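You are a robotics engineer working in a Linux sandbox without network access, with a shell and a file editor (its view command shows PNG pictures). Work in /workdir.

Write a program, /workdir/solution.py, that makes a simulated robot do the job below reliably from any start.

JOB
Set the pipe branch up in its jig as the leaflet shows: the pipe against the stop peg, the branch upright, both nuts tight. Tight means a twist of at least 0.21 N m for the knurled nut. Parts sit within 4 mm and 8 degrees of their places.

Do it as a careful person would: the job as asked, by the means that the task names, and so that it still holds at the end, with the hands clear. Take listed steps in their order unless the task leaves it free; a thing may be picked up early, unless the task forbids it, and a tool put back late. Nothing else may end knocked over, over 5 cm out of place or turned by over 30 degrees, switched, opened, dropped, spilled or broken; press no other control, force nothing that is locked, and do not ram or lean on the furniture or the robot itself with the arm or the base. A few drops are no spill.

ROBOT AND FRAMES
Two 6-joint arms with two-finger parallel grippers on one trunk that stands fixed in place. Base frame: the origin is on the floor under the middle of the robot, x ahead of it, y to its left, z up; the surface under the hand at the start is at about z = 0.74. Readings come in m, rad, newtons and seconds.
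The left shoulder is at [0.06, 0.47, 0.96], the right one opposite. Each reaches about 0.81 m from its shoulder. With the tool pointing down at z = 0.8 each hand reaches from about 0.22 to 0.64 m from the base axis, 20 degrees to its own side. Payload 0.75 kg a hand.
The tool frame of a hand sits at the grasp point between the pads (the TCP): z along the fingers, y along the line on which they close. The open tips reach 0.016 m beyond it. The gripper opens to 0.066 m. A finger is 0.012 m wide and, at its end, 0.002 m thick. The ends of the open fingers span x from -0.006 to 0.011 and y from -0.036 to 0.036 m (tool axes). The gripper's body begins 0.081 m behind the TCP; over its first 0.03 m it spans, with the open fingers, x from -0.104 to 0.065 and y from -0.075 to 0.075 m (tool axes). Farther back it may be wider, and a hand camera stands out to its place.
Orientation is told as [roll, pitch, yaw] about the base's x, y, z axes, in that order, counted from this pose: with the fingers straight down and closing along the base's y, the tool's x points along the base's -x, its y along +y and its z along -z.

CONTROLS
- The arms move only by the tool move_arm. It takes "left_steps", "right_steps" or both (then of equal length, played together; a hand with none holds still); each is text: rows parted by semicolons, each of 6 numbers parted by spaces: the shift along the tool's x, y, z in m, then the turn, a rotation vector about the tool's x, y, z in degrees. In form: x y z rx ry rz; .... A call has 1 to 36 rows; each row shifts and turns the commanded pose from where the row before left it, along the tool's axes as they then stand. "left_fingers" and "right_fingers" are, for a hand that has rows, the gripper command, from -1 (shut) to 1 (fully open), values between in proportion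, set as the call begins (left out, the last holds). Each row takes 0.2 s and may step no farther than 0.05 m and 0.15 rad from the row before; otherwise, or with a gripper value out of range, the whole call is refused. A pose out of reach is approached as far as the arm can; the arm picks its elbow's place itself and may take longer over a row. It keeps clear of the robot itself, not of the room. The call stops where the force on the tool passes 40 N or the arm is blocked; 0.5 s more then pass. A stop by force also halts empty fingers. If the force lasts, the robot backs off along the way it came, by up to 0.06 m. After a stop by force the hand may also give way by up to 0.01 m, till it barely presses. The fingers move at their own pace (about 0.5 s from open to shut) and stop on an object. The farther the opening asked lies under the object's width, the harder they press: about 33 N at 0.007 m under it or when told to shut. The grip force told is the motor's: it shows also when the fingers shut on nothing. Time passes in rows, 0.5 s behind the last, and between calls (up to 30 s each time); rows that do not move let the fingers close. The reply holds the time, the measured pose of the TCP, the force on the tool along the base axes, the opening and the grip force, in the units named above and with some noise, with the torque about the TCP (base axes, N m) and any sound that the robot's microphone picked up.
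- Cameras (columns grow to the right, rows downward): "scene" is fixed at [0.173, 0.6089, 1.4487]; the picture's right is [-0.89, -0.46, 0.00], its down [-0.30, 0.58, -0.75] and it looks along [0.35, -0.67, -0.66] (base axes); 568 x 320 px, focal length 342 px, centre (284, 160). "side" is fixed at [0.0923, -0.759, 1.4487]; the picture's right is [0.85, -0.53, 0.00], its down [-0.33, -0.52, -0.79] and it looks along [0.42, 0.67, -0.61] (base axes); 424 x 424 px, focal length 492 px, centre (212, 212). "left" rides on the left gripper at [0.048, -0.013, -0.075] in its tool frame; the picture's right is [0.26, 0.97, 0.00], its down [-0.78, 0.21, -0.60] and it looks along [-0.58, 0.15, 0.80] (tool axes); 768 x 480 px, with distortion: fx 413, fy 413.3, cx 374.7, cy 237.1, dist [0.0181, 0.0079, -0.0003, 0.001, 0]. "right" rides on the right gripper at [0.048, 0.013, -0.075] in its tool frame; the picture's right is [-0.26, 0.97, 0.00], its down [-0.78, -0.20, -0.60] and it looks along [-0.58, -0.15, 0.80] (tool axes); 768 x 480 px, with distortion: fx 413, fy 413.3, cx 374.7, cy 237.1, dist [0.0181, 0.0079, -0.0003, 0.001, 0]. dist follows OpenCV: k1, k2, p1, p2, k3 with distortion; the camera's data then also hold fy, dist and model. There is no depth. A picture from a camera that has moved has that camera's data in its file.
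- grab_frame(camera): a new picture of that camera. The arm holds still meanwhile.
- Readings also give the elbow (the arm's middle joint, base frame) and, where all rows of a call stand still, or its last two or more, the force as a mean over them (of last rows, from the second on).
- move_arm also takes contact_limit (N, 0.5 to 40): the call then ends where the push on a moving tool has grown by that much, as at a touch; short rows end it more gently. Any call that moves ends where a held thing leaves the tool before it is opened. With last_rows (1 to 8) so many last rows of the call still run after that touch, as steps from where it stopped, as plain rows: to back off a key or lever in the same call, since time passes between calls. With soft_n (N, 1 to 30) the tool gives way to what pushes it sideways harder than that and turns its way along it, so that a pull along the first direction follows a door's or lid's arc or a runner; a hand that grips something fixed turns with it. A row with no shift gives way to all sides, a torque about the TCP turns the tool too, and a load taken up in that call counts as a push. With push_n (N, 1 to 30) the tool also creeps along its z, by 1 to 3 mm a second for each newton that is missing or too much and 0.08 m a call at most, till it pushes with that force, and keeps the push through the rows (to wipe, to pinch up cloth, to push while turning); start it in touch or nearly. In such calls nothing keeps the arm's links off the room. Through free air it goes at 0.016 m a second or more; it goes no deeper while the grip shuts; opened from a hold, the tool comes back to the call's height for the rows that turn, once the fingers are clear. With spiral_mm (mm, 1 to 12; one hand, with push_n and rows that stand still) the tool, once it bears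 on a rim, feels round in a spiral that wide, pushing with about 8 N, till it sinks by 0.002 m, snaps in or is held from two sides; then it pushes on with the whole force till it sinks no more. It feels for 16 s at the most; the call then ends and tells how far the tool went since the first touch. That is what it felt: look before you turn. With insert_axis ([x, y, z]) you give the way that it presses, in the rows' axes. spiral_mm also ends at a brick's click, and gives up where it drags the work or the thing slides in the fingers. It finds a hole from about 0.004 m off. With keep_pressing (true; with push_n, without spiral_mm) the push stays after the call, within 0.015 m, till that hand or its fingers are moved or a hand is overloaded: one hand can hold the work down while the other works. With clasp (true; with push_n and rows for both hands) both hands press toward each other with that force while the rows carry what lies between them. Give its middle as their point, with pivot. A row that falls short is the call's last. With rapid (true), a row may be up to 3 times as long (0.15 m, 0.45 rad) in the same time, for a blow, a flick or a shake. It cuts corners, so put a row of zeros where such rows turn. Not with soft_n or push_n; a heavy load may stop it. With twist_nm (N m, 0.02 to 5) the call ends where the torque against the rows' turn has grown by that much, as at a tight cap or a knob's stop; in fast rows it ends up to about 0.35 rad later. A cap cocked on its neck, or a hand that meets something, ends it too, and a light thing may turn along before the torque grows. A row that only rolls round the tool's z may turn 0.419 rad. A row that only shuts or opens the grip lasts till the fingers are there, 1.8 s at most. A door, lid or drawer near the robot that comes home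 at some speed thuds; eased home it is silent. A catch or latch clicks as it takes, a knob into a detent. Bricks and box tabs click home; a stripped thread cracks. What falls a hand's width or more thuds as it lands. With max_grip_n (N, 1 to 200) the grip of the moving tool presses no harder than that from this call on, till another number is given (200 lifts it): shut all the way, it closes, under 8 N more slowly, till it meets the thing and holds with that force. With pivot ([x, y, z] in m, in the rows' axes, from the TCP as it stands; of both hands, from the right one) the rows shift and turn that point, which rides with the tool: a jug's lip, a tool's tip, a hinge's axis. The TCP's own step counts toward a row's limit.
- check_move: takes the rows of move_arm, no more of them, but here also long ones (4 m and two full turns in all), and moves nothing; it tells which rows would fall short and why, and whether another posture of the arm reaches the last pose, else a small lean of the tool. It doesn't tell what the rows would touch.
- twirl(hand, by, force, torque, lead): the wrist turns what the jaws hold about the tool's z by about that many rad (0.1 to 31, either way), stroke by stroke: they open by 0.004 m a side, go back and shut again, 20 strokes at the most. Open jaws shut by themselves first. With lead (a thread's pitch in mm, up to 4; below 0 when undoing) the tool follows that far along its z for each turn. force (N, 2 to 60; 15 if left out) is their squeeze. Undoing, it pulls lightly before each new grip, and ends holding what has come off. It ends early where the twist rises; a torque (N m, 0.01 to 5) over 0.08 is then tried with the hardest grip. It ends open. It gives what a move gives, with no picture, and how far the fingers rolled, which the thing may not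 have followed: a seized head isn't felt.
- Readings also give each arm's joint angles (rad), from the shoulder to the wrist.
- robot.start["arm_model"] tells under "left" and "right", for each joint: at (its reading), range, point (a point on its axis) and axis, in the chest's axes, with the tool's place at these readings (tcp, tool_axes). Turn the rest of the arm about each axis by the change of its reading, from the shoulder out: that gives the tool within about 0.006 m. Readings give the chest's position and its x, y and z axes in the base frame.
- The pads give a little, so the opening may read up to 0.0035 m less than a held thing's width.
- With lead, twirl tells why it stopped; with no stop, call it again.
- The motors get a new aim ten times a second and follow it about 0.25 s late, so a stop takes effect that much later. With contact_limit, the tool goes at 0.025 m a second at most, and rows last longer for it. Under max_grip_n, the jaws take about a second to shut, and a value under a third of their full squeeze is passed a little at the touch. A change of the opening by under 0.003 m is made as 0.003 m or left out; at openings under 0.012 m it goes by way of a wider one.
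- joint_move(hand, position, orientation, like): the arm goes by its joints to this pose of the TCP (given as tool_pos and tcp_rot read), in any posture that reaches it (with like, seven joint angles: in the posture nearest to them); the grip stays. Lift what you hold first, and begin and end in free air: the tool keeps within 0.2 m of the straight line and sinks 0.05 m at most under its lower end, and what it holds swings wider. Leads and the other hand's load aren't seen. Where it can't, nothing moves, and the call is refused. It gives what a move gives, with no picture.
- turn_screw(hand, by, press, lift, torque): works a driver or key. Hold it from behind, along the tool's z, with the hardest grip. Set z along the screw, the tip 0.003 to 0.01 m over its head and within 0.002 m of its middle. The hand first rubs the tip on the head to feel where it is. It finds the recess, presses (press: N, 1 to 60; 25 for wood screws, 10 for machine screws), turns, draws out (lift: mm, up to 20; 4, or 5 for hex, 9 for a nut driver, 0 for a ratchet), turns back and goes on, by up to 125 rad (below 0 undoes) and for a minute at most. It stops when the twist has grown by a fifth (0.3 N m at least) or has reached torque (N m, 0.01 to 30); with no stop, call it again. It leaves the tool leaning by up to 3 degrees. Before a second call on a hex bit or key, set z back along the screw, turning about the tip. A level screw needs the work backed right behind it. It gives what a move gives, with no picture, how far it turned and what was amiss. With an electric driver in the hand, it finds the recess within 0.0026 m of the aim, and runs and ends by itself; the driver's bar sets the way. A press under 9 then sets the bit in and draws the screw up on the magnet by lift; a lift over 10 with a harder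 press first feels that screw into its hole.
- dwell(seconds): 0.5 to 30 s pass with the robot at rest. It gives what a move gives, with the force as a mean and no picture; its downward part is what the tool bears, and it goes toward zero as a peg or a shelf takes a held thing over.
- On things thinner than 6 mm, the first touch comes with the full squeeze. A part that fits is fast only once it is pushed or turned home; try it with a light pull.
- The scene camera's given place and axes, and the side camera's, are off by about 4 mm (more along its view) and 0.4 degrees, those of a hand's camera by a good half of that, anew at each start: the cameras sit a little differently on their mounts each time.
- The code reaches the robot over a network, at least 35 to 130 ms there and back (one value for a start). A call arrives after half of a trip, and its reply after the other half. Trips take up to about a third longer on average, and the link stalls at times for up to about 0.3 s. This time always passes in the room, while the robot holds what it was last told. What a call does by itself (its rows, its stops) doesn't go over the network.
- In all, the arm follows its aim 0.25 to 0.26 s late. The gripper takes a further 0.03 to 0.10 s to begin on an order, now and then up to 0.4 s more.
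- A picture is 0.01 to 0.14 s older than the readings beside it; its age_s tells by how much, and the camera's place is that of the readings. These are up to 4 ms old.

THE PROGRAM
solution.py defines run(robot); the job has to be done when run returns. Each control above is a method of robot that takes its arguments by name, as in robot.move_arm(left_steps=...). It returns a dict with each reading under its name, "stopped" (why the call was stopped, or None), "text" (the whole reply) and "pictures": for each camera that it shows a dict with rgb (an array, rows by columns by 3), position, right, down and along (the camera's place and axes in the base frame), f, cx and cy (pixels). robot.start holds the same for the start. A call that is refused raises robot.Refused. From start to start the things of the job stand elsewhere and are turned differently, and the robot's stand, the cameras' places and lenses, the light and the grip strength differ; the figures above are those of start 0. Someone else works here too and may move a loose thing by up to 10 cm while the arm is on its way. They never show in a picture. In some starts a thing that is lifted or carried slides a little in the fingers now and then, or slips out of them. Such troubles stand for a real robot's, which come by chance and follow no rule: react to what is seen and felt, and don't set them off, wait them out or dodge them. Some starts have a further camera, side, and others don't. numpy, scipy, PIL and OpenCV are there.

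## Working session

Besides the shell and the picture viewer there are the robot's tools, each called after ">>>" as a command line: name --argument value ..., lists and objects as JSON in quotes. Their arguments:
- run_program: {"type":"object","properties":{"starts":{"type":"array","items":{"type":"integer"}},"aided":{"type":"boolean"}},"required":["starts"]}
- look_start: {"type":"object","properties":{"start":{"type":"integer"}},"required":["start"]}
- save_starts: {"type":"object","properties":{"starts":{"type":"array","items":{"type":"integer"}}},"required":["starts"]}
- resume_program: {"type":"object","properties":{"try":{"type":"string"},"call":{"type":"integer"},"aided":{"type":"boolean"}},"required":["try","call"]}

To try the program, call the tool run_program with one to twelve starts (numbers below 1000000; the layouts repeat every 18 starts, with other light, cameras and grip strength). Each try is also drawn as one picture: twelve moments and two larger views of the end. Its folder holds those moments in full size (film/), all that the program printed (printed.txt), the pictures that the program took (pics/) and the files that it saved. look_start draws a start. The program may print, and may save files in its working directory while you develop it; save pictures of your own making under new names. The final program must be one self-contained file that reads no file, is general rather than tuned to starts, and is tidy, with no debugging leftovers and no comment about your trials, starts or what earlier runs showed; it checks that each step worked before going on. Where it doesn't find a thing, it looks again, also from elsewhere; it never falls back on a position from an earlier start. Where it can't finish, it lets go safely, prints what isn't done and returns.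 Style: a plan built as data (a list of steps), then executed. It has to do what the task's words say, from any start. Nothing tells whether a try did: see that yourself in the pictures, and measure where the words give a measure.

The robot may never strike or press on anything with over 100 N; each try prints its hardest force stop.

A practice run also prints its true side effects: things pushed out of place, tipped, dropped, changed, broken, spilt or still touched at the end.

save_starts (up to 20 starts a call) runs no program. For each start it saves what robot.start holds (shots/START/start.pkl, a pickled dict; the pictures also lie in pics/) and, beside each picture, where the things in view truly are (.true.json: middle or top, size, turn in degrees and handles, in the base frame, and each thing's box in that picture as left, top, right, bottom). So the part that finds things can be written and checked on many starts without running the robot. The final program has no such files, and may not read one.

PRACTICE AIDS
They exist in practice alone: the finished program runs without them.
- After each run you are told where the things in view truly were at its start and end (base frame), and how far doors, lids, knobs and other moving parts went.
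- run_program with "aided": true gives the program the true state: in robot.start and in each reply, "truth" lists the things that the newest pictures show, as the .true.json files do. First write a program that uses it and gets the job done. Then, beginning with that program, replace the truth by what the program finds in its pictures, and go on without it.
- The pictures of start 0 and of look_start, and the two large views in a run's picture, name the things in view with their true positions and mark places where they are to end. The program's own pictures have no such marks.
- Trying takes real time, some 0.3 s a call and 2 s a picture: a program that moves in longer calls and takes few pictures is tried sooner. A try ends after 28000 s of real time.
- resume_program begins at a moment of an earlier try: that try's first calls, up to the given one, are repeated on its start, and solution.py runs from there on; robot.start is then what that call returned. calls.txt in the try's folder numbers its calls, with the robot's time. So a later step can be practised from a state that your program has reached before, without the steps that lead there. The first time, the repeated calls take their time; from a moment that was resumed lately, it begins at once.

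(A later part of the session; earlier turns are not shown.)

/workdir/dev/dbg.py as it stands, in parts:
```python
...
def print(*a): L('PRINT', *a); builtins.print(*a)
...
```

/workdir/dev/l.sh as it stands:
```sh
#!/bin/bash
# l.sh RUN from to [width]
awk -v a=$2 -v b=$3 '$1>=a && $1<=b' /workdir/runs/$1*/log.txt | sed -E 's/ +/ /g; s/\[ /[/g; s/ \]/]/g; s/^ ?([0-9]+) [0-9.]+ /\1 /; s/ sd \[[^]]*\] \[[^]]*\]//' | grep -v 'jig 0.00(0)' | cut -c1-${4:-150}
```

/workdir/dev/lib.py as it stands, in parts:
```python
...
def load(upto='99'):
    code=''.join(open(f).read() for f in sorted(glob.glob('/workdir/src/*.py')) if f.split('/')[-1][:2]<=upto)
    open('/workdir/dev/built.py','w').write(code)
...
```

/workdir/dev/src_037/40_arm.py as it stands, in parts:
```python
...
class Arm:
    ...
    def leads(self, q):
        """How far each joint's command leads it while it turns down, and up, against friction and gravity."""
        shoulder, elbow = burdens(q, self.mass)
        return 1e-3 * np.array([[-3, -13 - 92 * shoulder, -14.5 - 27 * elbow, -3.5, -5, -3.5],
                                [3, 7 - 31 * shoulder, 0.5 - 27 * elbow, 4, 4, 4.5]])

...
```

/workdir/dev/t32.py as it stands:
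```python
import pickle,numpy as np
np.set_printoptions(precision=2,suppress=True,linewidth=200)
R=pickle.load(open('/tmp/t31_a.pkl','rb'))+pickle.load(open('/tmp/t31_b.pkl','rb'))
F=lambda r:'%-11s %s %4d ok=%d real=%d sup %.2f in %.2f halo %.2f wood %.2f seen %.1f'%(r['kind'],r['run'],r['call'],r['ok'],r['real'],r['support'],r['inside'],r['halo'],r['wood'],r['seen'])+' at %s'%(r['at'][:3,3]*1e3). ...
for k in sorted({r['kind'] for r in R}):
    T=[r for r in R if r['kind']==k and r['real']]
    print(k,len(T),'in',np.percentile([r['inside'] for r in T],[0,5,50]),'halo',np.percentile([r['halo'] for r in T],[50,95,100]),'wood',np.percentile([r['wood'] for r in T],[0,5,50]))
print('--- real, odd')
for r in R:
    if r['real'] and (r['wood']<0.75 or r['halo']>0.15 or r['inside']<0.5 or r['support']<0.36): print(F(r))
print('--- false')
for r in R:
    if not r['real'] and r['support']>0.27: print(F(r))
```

```bash
cd /workdir; sed -n '857,861p' runs/037_start46/calls.txt | cut -c1-1500; echo; dev/l.sh 037_start46 812 816 260; dev/l.sh 037_start46 859 860 400 | grep NUT; echo; dev/l.sh 037_start47 770 803 260 | grep -E 'PLAN|go |NUT|STOP|settle|!!'
```

```text
857 1531.5 s move_arm
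858 1531.7 s grab_frame
859 1539.2 s move_arm
860 1540.0 s joint_move
861 1541.5 s move_arm

812 glide to [-165.4 46.6 58.3] tilt52 roll-0 -> [-165.4 47.3 58.4] tilt52 roll-0 lag [5. -3.7 22.1] F [2.6 -3.8 -3.7] w 56.3
812 inspect nut [-167.1 5. 14.1] h118.8 l90.0
813 go left [-166.5 67. 162.9] tilt8 roll0 -> [-166.6 66.3 165.] tilt8 roll0 lag [1.9 -3.9 26.8] F [-0.5 0. -3.9] w 66.1 q [53.1 28.1 78.2 6.5 65.2 -41.6]
814 [814] jig 0.70(162) step [0. 0.4 -0.] [0. -0. 0.]
815 go left [-232.8 21.5 162.9] tilt8 roll0 -> [-231.7 20.5 164.2] tilt8 roll-0 lag [0.2 -4. 6.3] F [-1.2 3.7 0.7] w 66.1 q [66.1 28.9 77.1 -5.1 64.5 45.]
816 [816] jig 0.67(273) step [0.6 -0.2 0.2] [-0. -0. 0.]
816 [814] nut 0.50(115) step [-1.2 -0.1 0.9] [0.1 3. -0.] -> [-166.4 4.7 15.1] h-1.2 l90.1| truth knurled nut [-167. -4. 15.] err [0.5 0.6 0.] yaw -1.0 tilt 90
816 [816] nut 0.45(106) step [0.6 0. 0.4] [-0.1 -0.1 0.] -> [-166.1 4.5 15.1] h-1.3 l90.0| truth knurled nut [-167. -4. 15.] err [0.7 0.5 0.1] yaw -1.0 tilt 90
816 inspected True [-166.1 4.5 15.1] h-1.3 l90.0 | truth knurled nut [-167. -4. 15.] err [0.7 0.5 0.1] yaw -1.0 tilt 90
816 PLAN right final5 c4.8 w30 [-166.4 -8.4 15.1] tilt52 roll-0 > [36.1 -60. 101.6] tilt38 roll0 goal [36.1 -60. 88.6] h150.0 l0.0
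816 PICK
860 NUT circle 0->-75 at 150.5 Mz 0.02 stopped in row 24 (right hand): the force on the tool passed its limit at 54 N (the readings are from after the stop); the commanded pose is now the measured one [18.4 -69. 99.2] tilt33 roll5 lag [6.2 2.1 21.4] F [-5.8 -3.6 1.8] w 0.0

776 go right [36.7 -59.1 148.6] tilt45 roll0 -> [36.3 -60.9 148.2] tilt45 roll1 lag [6.5 2.1 11.2] F [-5.6 -2. 0.2] w 28.3 q [31.3 36.8 78.7 46.3 29.6 118.8]
798 NUT circle 0->0 at 0.1 Mz 0.08 None [36.7 -59.3 111.1] tilt45 roll0 lag [3.6 1.8 31.1] F [6.2 3.4 -1.6] w 44.4
800 STOPPED stopped in row 13 (right hand): the held thing left the tool; the commanded pose is now the measured one
801 settle -> [33. -55.4 119.1] tilt46 roll34 lag [3.5 3.1 20.1] F [-1.5 -1.3 -0.5] w 0.0
801 NUT circle 0->-75 at 16.6 Mz -0.05 stopped in row 13 (right hand): the held thing left the tool; the commanded pose is now the measured one [33. -55.4 119.1] tilt46 roll34 lag [3.5 3.1 20.1] F [-1.5 -1.3 -0.5] w 0.0
801 !! screw: the right nut does not screw down
801 !! insert: the right nut does not screw down
```

```bash
cd /workdir; cat > /tmp/a.py <<'E'
import pickle,numpy as np,sys
np.set_printoptions(precision=1,suppress=True,linewidth=200)
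for run,n in (('037_start46',(859,860)),('037_start47',(799,800,801))):
    for r in pickle.load(open(f'/workdir/runs/{run}/leads.pkl','rb')):
        if r[0] in n:
            print(run,r[0],r[1],r[2],'before',np.degrees(r[3]),'after',np.degrees(r[5]))
            print(np.degrees(r[4]))
E
python /tmp/a.py
```

```text
037_start46 860 right g before [ 35.4  42.   73.3  23.9  31.2 135.1] after [40.3 39.5 78.4 -0.3 26.7  4.2]
[[  35.2   41.7   72.5   25.1   31.4  134.5]
 [  35.2   41.7   72.5   25.1   31.4  134.5]
 [  35.5   40.8   73.    24.3   30.7  135.8]
 [  36.    39.    74.1   22.7   29.4  138.6]
 [  37.3   38.1   75.6   16.5   26.4  149.2]
 [  38.5   37.7   76.5    9.4   24.4  160.3]
 [  39.7   37.4   76.9    1.9   23.4  171.5]
 [  39.9   37.4   77.    -0.    23.2  165.9]
 [  40.    37.4   77.    -0.2   23.2  154.7]
 [  40.    37.4   77.    -0.3   23.2  143.5]
 [  40.    37.4   77.    -0.4   23.2  132.3]
 [  40.    37.4   77.    -0.5   23.2  121.1]
 [  40.    37.4   77.    -0.7   23.2  110. ]
 [  40.    37.4   77.    -0.8   23.2   98.8]
 [  40.1   37.4   77.    -0.9   23.2   87.6]
 [  40.1   37.4   77.    -1.1   23.2   76.4]
 [  40.1   37.4   77.    -1.2   23.2   65.2]
 [  40.1   37.4   77.    -1.3   23.2   54. ]
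 [  40.1   37.4   77.    -1.4   23.2   42.9]
 [  40.2   37.4   77.    -1.6   23.2   31.7]
 [  40.2   37.4   77.    -1.7   23.2   20.5]
 [  40.2   37.4   77.    -1.8   23.2    9.3]
 [  40.2   37.4   77.    -1.9   23.2   -1.9]
 [  40.2   37.4   77.    -2.1   23.2  -13.1]
 [  40.2   37.4   77.    -2.2   23.1  -24.2]
 [  40.3   37.4   77.    -2.3   23.1  -35.4]
 [  40.3   37.4   77.    -2.5   23.1  -46.6]
 [  40.3   37.4   77.    -2.6   23.1  -57.8]
 [  40.3   37.4   77.    -2.7   23.1  -69. ]
 [  40.3   37.4   77.    -2.8   23.1  -80.2]
 [  40.4   37.4   77.    -3.    23.1  -91.3]
 [  40.4   37.4   77.    -3.1   23.1 -102.5]
 [  40.4   37.4   77.    -3.2   23.1 -113.7]
 [  40.4   37.4   77.1   -3.3   23.1 -124.9]
 [  40.4   37.4   77.1   -3.5   23.1 -136.1]
 [  40.4   37.4   77.1   -3.6   23.1 -147.3]
 [  40.5   37.4   77.1   -3.7   23.1 -158.5]
 [  40.5   37.4   77.1   -3.9   23.1 -169.6]
 [  40.6   37.4   77.1   -4.3   23.1 -179.7]
 [  41.6   37.4   76.9  -11.6   23.5 -168.5]
 [  42.7   37.7   75.7  -18.8   25.3 -157.7]
 [  43.1   39.    75.4  -20.8   25.8 -154.6]
 [  43.3   40.4   75.2  -22.4   26.3 -152. ]
 [  44.7   41.2   73.9  -28.9   29.1 -141.1]
 [  46.1   42.2   71.9  -34.3   33.2 -130.8]
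 [  47.4   43.6   69.2  -37.8   37.9 -122.4]
 [  48.5   45.4   65.8  -39.9   43.1 -115.7]
 [  49.5   47.5   61.7  -41.1   48.6 -110.2]
 [  50.4   50.    56.8  -41.6   54.4 -105.6]
 [  50.9   52.5   51.9  -41.6   59.6 -102.2]
 [  51.2   53.7   49.7  -41.6   61.9 -101. ]]
037_start47 801 right g before [ 31.3  40.5  79.9  53.2  26.7 111.3] after [ 37.7  37.4  84.1   6.6  12.7 123.9]
[[  31.3   37.8   79.6   53.4   26.6  111.3]
 [  31.3   37.8   79.6   53.4   26.6  111.3]
 [  32.1   37.5   80.8   51.5   23.9  115.6]
 [  33.7   36.4   82.5   45.3   18.9  126.4]
 [  34.9   36.    83.4   37.3   15.9  137.6]
 [  35.9   35.8   83.8   28.7   14.1  148.8]
 [  36.6   35.6   84.    19.5   13.   160. ]
 [  37.3   35.6   84.1   10.2   12.5  171.2]
 [  37.4   35.6   84.1    9.3   12.5  161.3]
 [  37.4   35.6   84.1    9.    12.5  150.1]
 [  37.4   35.6   84.1    8.6   12.5  138.9]
 [  37.4   35.6   84.1    8.3   12.5  127.7]
 [  37.5   35.6   84.1    8.    12.5  116.5]
 [  37.5   35.6   84.1    7.6   12.5  105.3]
 [  37.5   35.6   84.1    7.3   12.5   94.1]
 [  37.5   35.6   84.1    7.    12.5   82.9]
 [  37.5   35.6   84.1    6.7   12.5   71.7]
 [  37.6   35.6   84.1    6.3   12.5   60.5]
 [  37.6   35.6   84.1    6.    12.5   49.3]
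 [  37.6   35.6   84.1    5.7   12.5   38.1]
 [  37.6   35.6   84.1    5.3   12.5   26.9]
 [  37.7   35.6   84.1    5.    12.5   15.7]
 [  37.7   35.6   84.1    4.7   12.5    4.5]
 [  37.7   35.6   84.1    4.4   12.5   -6.7]
 [  37.7   35.6   84.1    4.    12.5  -17.9]
 [  37.7   35.6   84.1    3.7   12.5  -29.1]
 [  37.8   35.6   84.1    3.4   12.5  -40.3]
 [  37.8   35.6   84.1    3.    12.5  -51.5]
 [  37.8   35.6   84.1    2.7   12.5  -62.7]
 [  37.8   35.6   84.1    2.4   12.5  -73.9]
 [  37.9   35.6   84.1    2.1   12.5  -85.1]
 [  37.9   35.6   84.1    1.7   12.5  -96.3]
 [  37.9   35.6   84.1    1.4   12.5 -107.5]
 [  37.9   35.6   84.1    1.1   12.5 -118.7]
 [  38.    35.6   84.1    0.7   12.5 -129.9]
 [  38.    35.6   84.1    0.4   12.5 -141.1]
 [  38.    35.6   84.1    0.1   12.5 -152.3]
 [  38.    35.6   84.1   -0.2   12.5 -163.5]
 [  38.    35.6   84.1   -0.6   12.5 -174.7]
 [  38.6   35.6   84.1   -8.2   12.8 -167.1]
 [  39.3   35.7   83.9  -17.3   14.  -155.9]
 [  40.1   35.9   82.7  -26.3   15.6 -144.7]
 [  40.5   37.3   82.5  -29.2   16.3 -140.8]
 [  40.9   38.6   82.2  -32.4   17.2 -136.6]
 [  42.2   39.2   81.2  -39.9   20.8 -125.4]
 [  43.9   40.2   79.1  -45.1   26.3 -115.4]
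 [  45.5   41.7   76.2  -47.2   32.3 -108.5]
 [  46.9   43.5   72.6  -47.6   38.7 -103.5]
 [  48.1   45.7   68.3  -46.7   45.1  -99.7]
 [  49.2   48.4   62.9  -45.7   51.9  -96.7]
 [  49.9   51.2   57.4  -44.6   58.   -94.6]
 [  50.2   52.5   54.8  -44.1   60.6  -93.9]]
```

```bash
cd /workdir/dev; export OMP_NUM_THREADS=1; cat t33.py; python t33.py 2>&1 | tail -50; python t32.py | cut -c1-150
```

```text
"""t33.py : supports of true fits by context"""
import glob,re,collections,numpy as np,sys
S=collections.defaultdict(list)
for d in sorted(d for a in sys.argv[1:] for d in glob.glob(f'/workdir/runs/{a}*')):
    L=[l for l in open(d+'/log.txt') if 'jig ' not in l[:40]]
    for a,b in zip(L,L[1:]):
        m=re.search(r'\[(\d+)\] ([a-z ]+) (\d\.\d+)\((\d+)\)',a)
        if not m: continue
        c='load' if ' load True' in b else 'glance1' if 'glide to' in b else 'glance2' if ' hover' in b else 'sits' if 'SITS True' in b else 'seen' if 'SEEN' in b and 'True' in b else 'nut' if m[2]=='nut' and ('inch' in b or 'crept' in b) else None
        if c: S[m[2],c].append((float(m[3]),int(m[4])))
for k in sorted(S):
    v=np.array(S[k]);print('%-12s %-8s'%k,len(v),np.percentile(v[:,0],[0,3,10,50]).round(2),np.percentile(v[:,1],[0,3,50]).round())
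branch pipe 63 in [0.55 0.62 0.82] halo [0.03 0.13 0.21] wood [0.48 0.57 0.99]
flange 31 in [0.57 0.81 0.89] halo [0. 0. 0.] wood [0.   0.98 1.  ]
nut 89 in [0.76 0.83 0.93] halo [0. 0. 0.] wood [0.   0.96 1.  ]
pipe 56 in [0.86 0.89 0.94] halo [0.   0.13 0.2 ] wood [0.   0.   0.89]
saddle 45 in [0.62 0.64 0.75] halo [0.   0.   0.07] wood [0.   0.16 1.  ]
stop peg 75 in [0.46 0.64 0.72] halo [0. 0. 0.] wood [0.8  0.99 1.  ]
strap 117 in [0.8  0.81 0.85] halo [0.   0.   0.27] wood [0.71 0.82 1.  ]
vee block 128 in [0.68 0.74 0.89] halo [0.   0.   0.11] wood [0.6  0.9  0.99]
--- real, odd
stop peg    037_start42  230 ok=0 real=1 sup 0.35 in 0.68 halo 0.00 wood 1.00 seen 1.0 at [ 22. 212.   7.]
stop peg    037_start42  264 ok=0 real=1 sup 0.36 in 0.70 halo 0.00 wood 1.00 seen 1.0 at [ 22. 212.   7.]
stop peg    037_start42  306 ok=0 real=1 sup 0.35 in 0.69 halo 0.00 wood 1.00 seen 1.0 at [ 22. 212.   7.]
branch pipe 037_start43   59 ok=1 real=1 sup 0.60 in 0.77 halo 0.21 wood 0.99 seen 0.1 at [106. 113.  10.]
pipe        037_start43  509 ok=1 real=1 sup 0.58 in 0.92 halo 0.07 wood 0.74 seen 0.4 at [ -36. -367.   27.]
pipe        037_start43  542 ok=0 real=1 sup 0.56 in 0.93 halo 0.16 wood 0.70 seen 0.4 at [ -33. -268.   24.]
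pipe        037_start43  546 ok=0 real=1 sup 0.57 in 0.92 halo 0.20 wood 0.63 seen 0.3 at [ -33. -268.   24.]
pipe        037_start43  596 ok=0 real=1 sup 0.56 in 0.92 halo 0.15 wood 0.71 seen 0.4 at [ -33. -268.   24.]
pipe        037_start43  638 ok=1 real=1 sup 0.59 in 0.99 halo 0.00 wood 0.00 seen 0.0 at [-0.  8. 59.]
branch pipe 037_start43 1331 ok=0 real=1 sup 0.49 in 0.64 halo 0.13 wood 0.48 seen 0.4 at [103.  53.  11.]
branch pipe 037_start43 1341 ok=0 real=1 sup 0.49 in 0.66 halo 0.12 wood 0.50 seen 0.4 at [106. 113.  10.]
branch pipe 037_start43 1361 ok=0 real=1 sup 0.51 in 0.63 halo 0.13 wood 0.49 seen 0.4 at [103.  53.  10.]
branch pipe 037_start43 1371 ok=0 real=1 sup 0.45 in 0.70 halo 0.12 wood 0.52 seen 0.4 at [106. 114.  11.]
stop peg    037_start44  179 ok=0 real=1 sup 0.35 in 0.64 halo 0.00 wood 1.00 seen 0.7 at [  4. 218.   8.]
vee block   037_start46   37 ok=0 real=1 sup 0.56 in 0.94 halo 0.00 wood 0.72 seen 0.9 at [-191. -101.   -0.]
vee block   037_start46  132 ok=0 real=1 sup 0.55 in 0.92 halo 0.00 wood 0.60 seen 0.6 at [-185.  -93.   -1.]
vee block   037_start46  191 ok=0 real=1 sup 0.50 in 0.93 halo 0.00 wood 0.61 seen 0.6 at [-135. -132.    0.]
strap       037_start46  637 ok=0 real=1 sup 0.62 in 0.83 halo 0.00 wood 0.72 seen 0.9 at [  21. -455.   -0.]
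strap       037_start46  647 ok=0 real=1 sup 0.60 in 0.83 halo 0.00 wood 0.71 seen 0.9 at [  21. -455.   -1.]
nut         037_start46  868 ok=1 real=1 sup 0.51 in 0.84 halo 0.00 wood 0.00 seen 0.0 at [ 36. -60.  96.]
nut         037_start47  809 ok=1 real=1 sup 0.51 in 0.82 halo 0.00 wood 0.00 seen 0.0 at [ 37. -60.  97.]
pipe        035_start30  202 ok=1 real=1 sup 0.58 in 0.97 halo 0.00 wood 0.00 seen 0.0 at [ 0.  8. 60.]
pipe        036_start35  231 ok=1 real=1 sup 0.58 in 0.97 halo 0.00 wood 0.00 seen 0.0 at [  6. -10.  73.]
pipe        036_start35  282 ok=1 real=1 sup 0.57 in 0.97 halo 0.00 wood 0.00 seen 0.0 at [ 0.  3. 58.]
pipe        036_start35  313 ok=1 real=1 sup 0.57 in 0.97 halo 0.00 wood 0.00 seen 0.0 at [ 0.  7. 58.]
pipe        036_start38  274 ok=1 real=1 sup 0.70 in 0.98 halo 0.00 wood 0.00 seen 0.0 at [ 0. -1. 59.]
pipe        029_start23  207 ok=1 real=1 sup 0.62 in 0.99 halo 0.01 wood 0.00 seen 0.0 at [-0. -1. 59.]
pipe        029_start30  220 ok=1 real=1 sup 0.58 in 0.98 halo 0.00 wood 0.00 seen 0.0 at [ 1.  2. 59.]
pipe        029_start30  255 ok=1 real=1 sup 0.61 in 0.98 halo 0.00 wood 0.00 seen 0.0 at [ 1.  3. 60.]
pipe        029_start30  289 ok=1 real=1 sup 0.60 in 0.98 halo 0.00 wood 0.00 seen 0.0 at [ 0.  2. 59.]
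pipe        029_start30  321 ok=1 real=1 sup 0.66 in 0.97 halo 0.01 wood 0.00 seen 0.0 at [ 0.  2. 58.]
pipe        029_start30  354 ok=1 real=1 sup 0.59 in 0.98 halo 0.00 wood 0.00 seen 0.0 at [ 0. -1. 59.]
pipe        029_start30  388 ok=1 real=1 sup 0.68 in 0.97 halo 0.00 wood 0.00 seen 0.0 at [ 0. -3. 59.]
pipe        029_start30  418 ok=1 real=1 sup 0.69 in 0.97 halo 0.00 wood 0.00 seen 0.0 at [-0. -4. 72.]
saddle      029_start30  498 ok=1 real=1 sup 0.49 in 0.99 halo 0.00 wood 0.00 seen 0.0 at [-0. -3. 70.]
saddle      029_start31  257 ok=1 real=1 sup 0.42 in 0.99 halo 0.00 wood 0.00 seen 0.0 at [ 0. -3. 70.]
stop peg    029_start32  364 ok=0 real=1 sup 0.30 in 0.46 halo 0.00 wood 1.00 seen 1.3 at [-162.  102.   62.]
saddle      029_start32  486 ok=1 real=1 sup 0.51 in 0.99 halo 0.00 wood 0.00 seen 0.0 at [-1. -2. 69.]
strap       029_start33  282 ok=1 real=1 sup 0.75 in 0.87 halo 0.16 wood 0.83 seen 0.9 at [-203. -251.    1.]
strap       029_start33  295 ok=1 real=1 sup 0.69 in 0.89 halo 0.25 wood 0.75 seen 0.9 at [-203. -251.    1.]
strap       029_start33  307 ok=1 real=1 sup 0.69 in 0.89 halo 0.27 wood 0.73 seen 0.9 at [-203. -251.    0.]
flange      029_start33  794 ok=1 real=1 sup 0.77 in 0.91 halo 0.00 wood 0.00 seen 0.0 at [  1.  -2. 136.]
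--- false
stop peg    037_start42  269 ok=0 real=0 sup 0.33 in 0.89 halo 0.66 wood 0.21 seen 0.9 at [  60. -600.    9.]
stop peg    037_start42  319 ok=0 real=0 sup 0.29 in 0.62 halo 0.35 wood 0.42 seen 1.0 at [  59. -603.    8.]
stop peg    037_start42  323 ok=0 real=0 sup 0.33 in 0.94 halo 0.16 wood 0.46 seen 1.5 at [ -24. -481.   28.]
pipe        037_start43  550 ok=0 real=0 sup 0.41 in 0.67 halo 0.19 wood 0.71 seen 0.3 at [  15. -259.   24.]
pipe        037_start43  554 ok=0 real=0 sup 0.28 in 0.17 halo 0.17 wood 0.99 seen 0.0 at [ 99. -21.  46.]
pipe        037_start43  600 ok=0 real=0 sup 0.37 in 0.76 halo 0.21 wood 0.65 seen 0.4 at [   2. -262.   24.]
pipe        037_start43  604 ok=0 real=0 sup 0.42 in 0.69 halo 0.18 wood 0.68 seen 0.4 at [  12. -260.   25.]
stop peg    037_start44  228 ok=0 real=0 sup 0.32 in 1.00 halo 0.73 wood 0.13 seen 0.9 at [  60. -595.    8.]
stop peg    037_start44  232 ok=0 real=0 sup 0.29 in 0.97 halo 0.51 wood 0.17 seen 0.8 at [  59. -562.    7.]
stop peg    037_start44  278 ok=0 real=0 sup 0.33 in 0.54 halo 0.21 wood 0.51 seen 1.1 at [  58. -600.    8.]
stop peg    037_start45  313 ok=0 real=0 sup 0.33 in 0.73 halo 0.29 wood 0.42 seen 1.0 at [  59. -600.    8.]
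stop peg    037_start45  317 ok=0 real=0 sup 0.31 in 0.52 halo 0.05 wood 0.86 seen 1.1 at [ -32. -491.   16.]
stop peg    037_start46  287 ok=1 real=0 sup 0.43 in 0.78 halo 0.00 wood 0.87 seen 0.6 at [ -7. 328.   7.]
strap       037_start49  648 ok=0 real=0 sup 0.35 in 0.35 halo 0.00 wood 1.00 seen 0.9 at [  34. -210.    1.]
strap       037_start49  681 ok=0 real=0 sup 0.32 in 0.10 halo 0.08 wood 0.01 seen 1.0 at [226.  82.  10.]
strap       037_start49  714 ok=0 real=0 sup 0.31 in 0.37 halo 0.00 wood 0.99 seen 1.0 at [  33. -212.   13.]
strap       036_start38  504 ok=0 real=0 sup 0.31 in 0.70 halo 0.23 wood 0.00 seen 0.0 at [45.  8. 16.]
strap       029_start23  331 ok=0 real=0 sup 0.35 in 0.87 halo 0.33 wood 0.64 seen 1.1 at [-206.  476.   -1.]
strap       029_start23  372 ok=0 real=0 sup 0.32 in 0.91 halo 0.01 wood 0.98 seen 0.9 at [  28. -354.   11.]
strap       029_start23  376 ok=0 real=0 sup 0.30 in 0.90 halo 0.00 wood 1.00 seen 0.8 at [  28. -355.   12.]
strap       029_start23  381 ok=0 real=0 sup 0.31 in 0.46 halo 0.09 wood 0.85 seen 0.9 at [-244.  438.   12.]
strap       029_start23  414 ok=0 real=0 sup 0.33 in 0.90 halo 0.00 wood 0.99 seen 0.9 at [  30. -355.   10.]
strap       029_start28  524 ok=0 real=0 sup 0.36 in 0.87 halo 0.00 wood 1.00 seen 0.9 at [-226.   51.   10.]
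strap       029_start28  528 ok=0 real=0 sup 0.36 in 0.87 halo 0.00 wood 1.00 seen 0.9 at [-226.   51.   11.]
strap       029_start32  550 ok=0 real=0 sup 0.38 in 0.63 halo 0.46 wood 0.54 seen 1.1 at [ 153. -300.   11.]
strap       029_start32  554 ok=0 real=0 sup 0.38 in 0.63 halo 0.46 wood 0.53 seen 1.2 at [ 153. -301.   11.]
strap       029_start32  558 ok=0 real=0 sup 0.38 in 0.62 halo 0.46 wood 0.54 seen 1.1 at [ 148. -309.   11.]
strap       029_start32  600 ok=0 real=0 sup 0.30 in 0.90 halo 0.01 wood 0.83 seen 0.9 at [   5. -239.   11.]
strap       029_start32  604 ok=0 real=0 sup 0.39 in 0.61 halo 0.46 wood 0.54 seen 1.1 at [ 153. -300.   10.]
strap       029_start32  608 ok=1 real=0 sup 0.49 in 0.33 halo 0.34 wood 0.60 seen 1.4 at [-210.  471.   11.]
strap       029_start32  625 ok=1 real=0 sup 0.42 in 0.00 halo 0.53 wood 0.35 seen 0.9 at [-204.  573.   11.]
strap       029_start32  637 ok=1 real=0 sup 0.43 in 0.00 halo 0.54 wood 0.35 seen 0.9 at [-203.  575.   10.]
strap       029_start32  648 ok=1 real=0 sup 0.43 in 0.00 halo 0.53 wood 0.36 seen 0.9 at [-203.  575.   10.]
strap       029_start32  659 ok=1 real=0 sup 0.43 in 0.00 halo 0.53 wood 0.35 seen 0.9 at [-202.  577.   10.]
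strap       029_start32  670 ok=1 real=0 sup 0.43 in 0.00 halo 0.54 wood 0.35 seen 0.9 at [-202.  579.    9.]
strap       029_start32  681 ok=1 real=0 sup 0.44 in 0.00 halo 0.55 wood 0.35 seen 0.9 at [-202.  582.    9.]
strap       029_start32  692 ok=1 real=0 sup 0.42 in 0.00 halo 0.55 wood 0.34 seen 0.9 at [-202.  584.    9.]
strap       029_start32  703 ok=1 real=0 sup 0.43 in 0.00 halo 0.54 wood 0.34 seen 0.9 at [-202.  584.    9.]
strap       029_start32  714 ok=1 real=0 sup 0.44 in 0.00 halo 0.52 wood 0.36 seen 0.9 at [-202.  585.    9.]
strap       029_start32  725 ok=1 real=0 sup 0.43 in 0.00 halo 0.54 wood 0.35 seen 0.9 at [-202.  585.    9.]
strap       029_start32  737 ok=1 real=0 sup 0.44 in 0.00 halo 0.54 wood 0.35 seen 0.9 at [-202.  585.    8.]
strap       029_start32  748 ok=1 real=0 sup 0.43 in 0.00 halo 0.53 wood 0.35 seen 0.9 at [-201.  586.    8.]
```

```bash
cd /workdir/dev; export OMP_NUM_THREADS=1; python t33.py 029 035 036 037 2>&1 | tail -50; python - <<'E'
import pickle,numpy as np
np.set_printoptions(precision=2,suppress=True,linewidth=200)
R=pickle.load(open('/tmp/t31_a.pkl','rb'))+pickle.load(open('/tmp/t31_b.pkl','rb'))
for k in sorted({r['kind'] for r in R}):
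    T=[r['support'] for r in R if r['kind']==k and r['real']]
    print(k,len(T),np.percentile(T,[0,3,10,50,90]))
E
```

```text
branch pipe  glance1  32 [0.46 0.52 0.55 0.62] [109. 147. 215.]
branch pipe  glance2  32 [0.46 0.53 0.55 0.65] [142. 181. 281.]
branch pipe  load     148 [0.52 0.56 0.59 0.66] [153. 196. 310.]
branch pipe  seen     17 [0.47 0.47 0.48 0.58] [165. 166. 189.]
branch pipe  sits     24 [0.48 0.49 0.52 0.56] [174. 175. 204.]
flange       glance1  33 [0.45 0.52 0.59 0.7 ] [348. 361. 396.]
flange       glance2  33 [0.48 0.53 0.58 0.73] [424. 435. 490.]
flange       load     155 [0.43 0.56 0.6  0.69] [467. 470. 535.]
flange       seen     10 [0.56 0.58 0.62 0.68] [205. 207. 231.]
flange       sits     25 [0.64 0.65 0.66 0.73] [285. 307. 382.]
nut          glance1  76 [0.43 0.48 0.53 0.64] [151. 156. 165.]
nut          glance2  74 [0.44 0.47 0.54 0.64] [185. 191. 204.]
nut          load     279 [0.41 0.53 0.59 0.67] [203. 207. 220.]
nut          nut      560 [0.51 0.55 0.58 0.65] [189. 213. 232.]
nut          seen     22 [0.38 0.38 0.39 0.46] [16. 17. 78.]
nut          sits     52 [0.45 0.48 0.5  0.56] [129. 136. 163.]
pipe         glance1  52 [0.55 0.57 0.57 0.64] [224. 232. 298.]
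pipe         glance2  52 [0.53 0.53 0.58 0.65] [263. 271. 341.]
pipe         load     167 [0.4  0.53 0.6  0.69] [285. 296. 316.]
pipe         seen     1 [0.66 0.66 0.66 0.66] [226. 226. 226.]
pipe         sits     29 [0.63 0.63 0.66 0.73] [171. 230. 305.]
saddle       glance1  42 [0.47 0.49 0.53 0.63] [152. 154. 274.]
saddle       glance2  42 [0.47 0.51 0.54 0.64] [177. 179. 331.]
saddle       load     159 [0.41 0.47 0.51 0.62] [186. 191. 354.]
saddle       seen     33 [0.48 0.49 0.49 0.58] [131. 132. 216.]
saddle       sits     30 [0.4  0.43 0.51 0.61] [140. 140. 269.]
stop peg     glance1  62 [0.4  0.43 0.46 0.55] [ 72.  85. 107.]
stop peg     glance2  62 [0.36 0.39 0.47 0.58] [ 98. 122. 142.]
stop peg     load     201 [0.48 0.51 0.57 0.66] [ 81.  95. 157.]
stop peg     seen     13 [0.   0.   0.   0.55] [ 0.  0. 99.]
stop peg     sits     34 [0.47 0.47 0.5  0.59] [85. 86. 98.]
strap        glance1  101 [0.53 0.61 0.66 0.74] [154. 169. 215.]
strap        glance2  101 [0.5  0.58 0.64 0.73] [220. 234. 270.]
strap        load     353 [0.41 0.45 0.57 0.69] [153. 186. 265.]
strap        seen     25 [0.43 0.46 0.47 0.55] [36. 38. 94.]
strap        sits     55 [0.44 0.51 0.56 0.67] [129. 132. 185.]
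vee block    glance1  122 [0.52 0.55 0.57 0.66] [188. 233. 344.]
vee block    glance2  119 [0.51 0.55 0.57 0.65] [233. 311. 446.]
vee block    load     396 [0.5  0.54 0.59 0.66] [271. 338. 474.]
vee block    seen     33 [0.42 0.43 0.45 0.58] [ 36.  42. 102.]
vee block    sits     65 [0.5  0.56 0.58 0.64] [211. 247. 320.]
branch pipe 63 [0.45 0.48 0.49 0.55 0.6 ]
flange 31 [0.53 0.53 0.62 0.67 0.73]
nut 89 [0.4  0.43 0.48 0.6  0.68]
pipe 56 [0.45 0.55 0.56 0.63 0.71]
saddle 45 [0.42 0.47 0.5  0.62 0.73]
stop peg 75 [0.3  0.35 0.39 0.49 0.56]
strap 117 [0.55 0.61 0.63 0.71 0.78]
vee block 128 [0.49 0.51 0.55 0.61 0.67]
```

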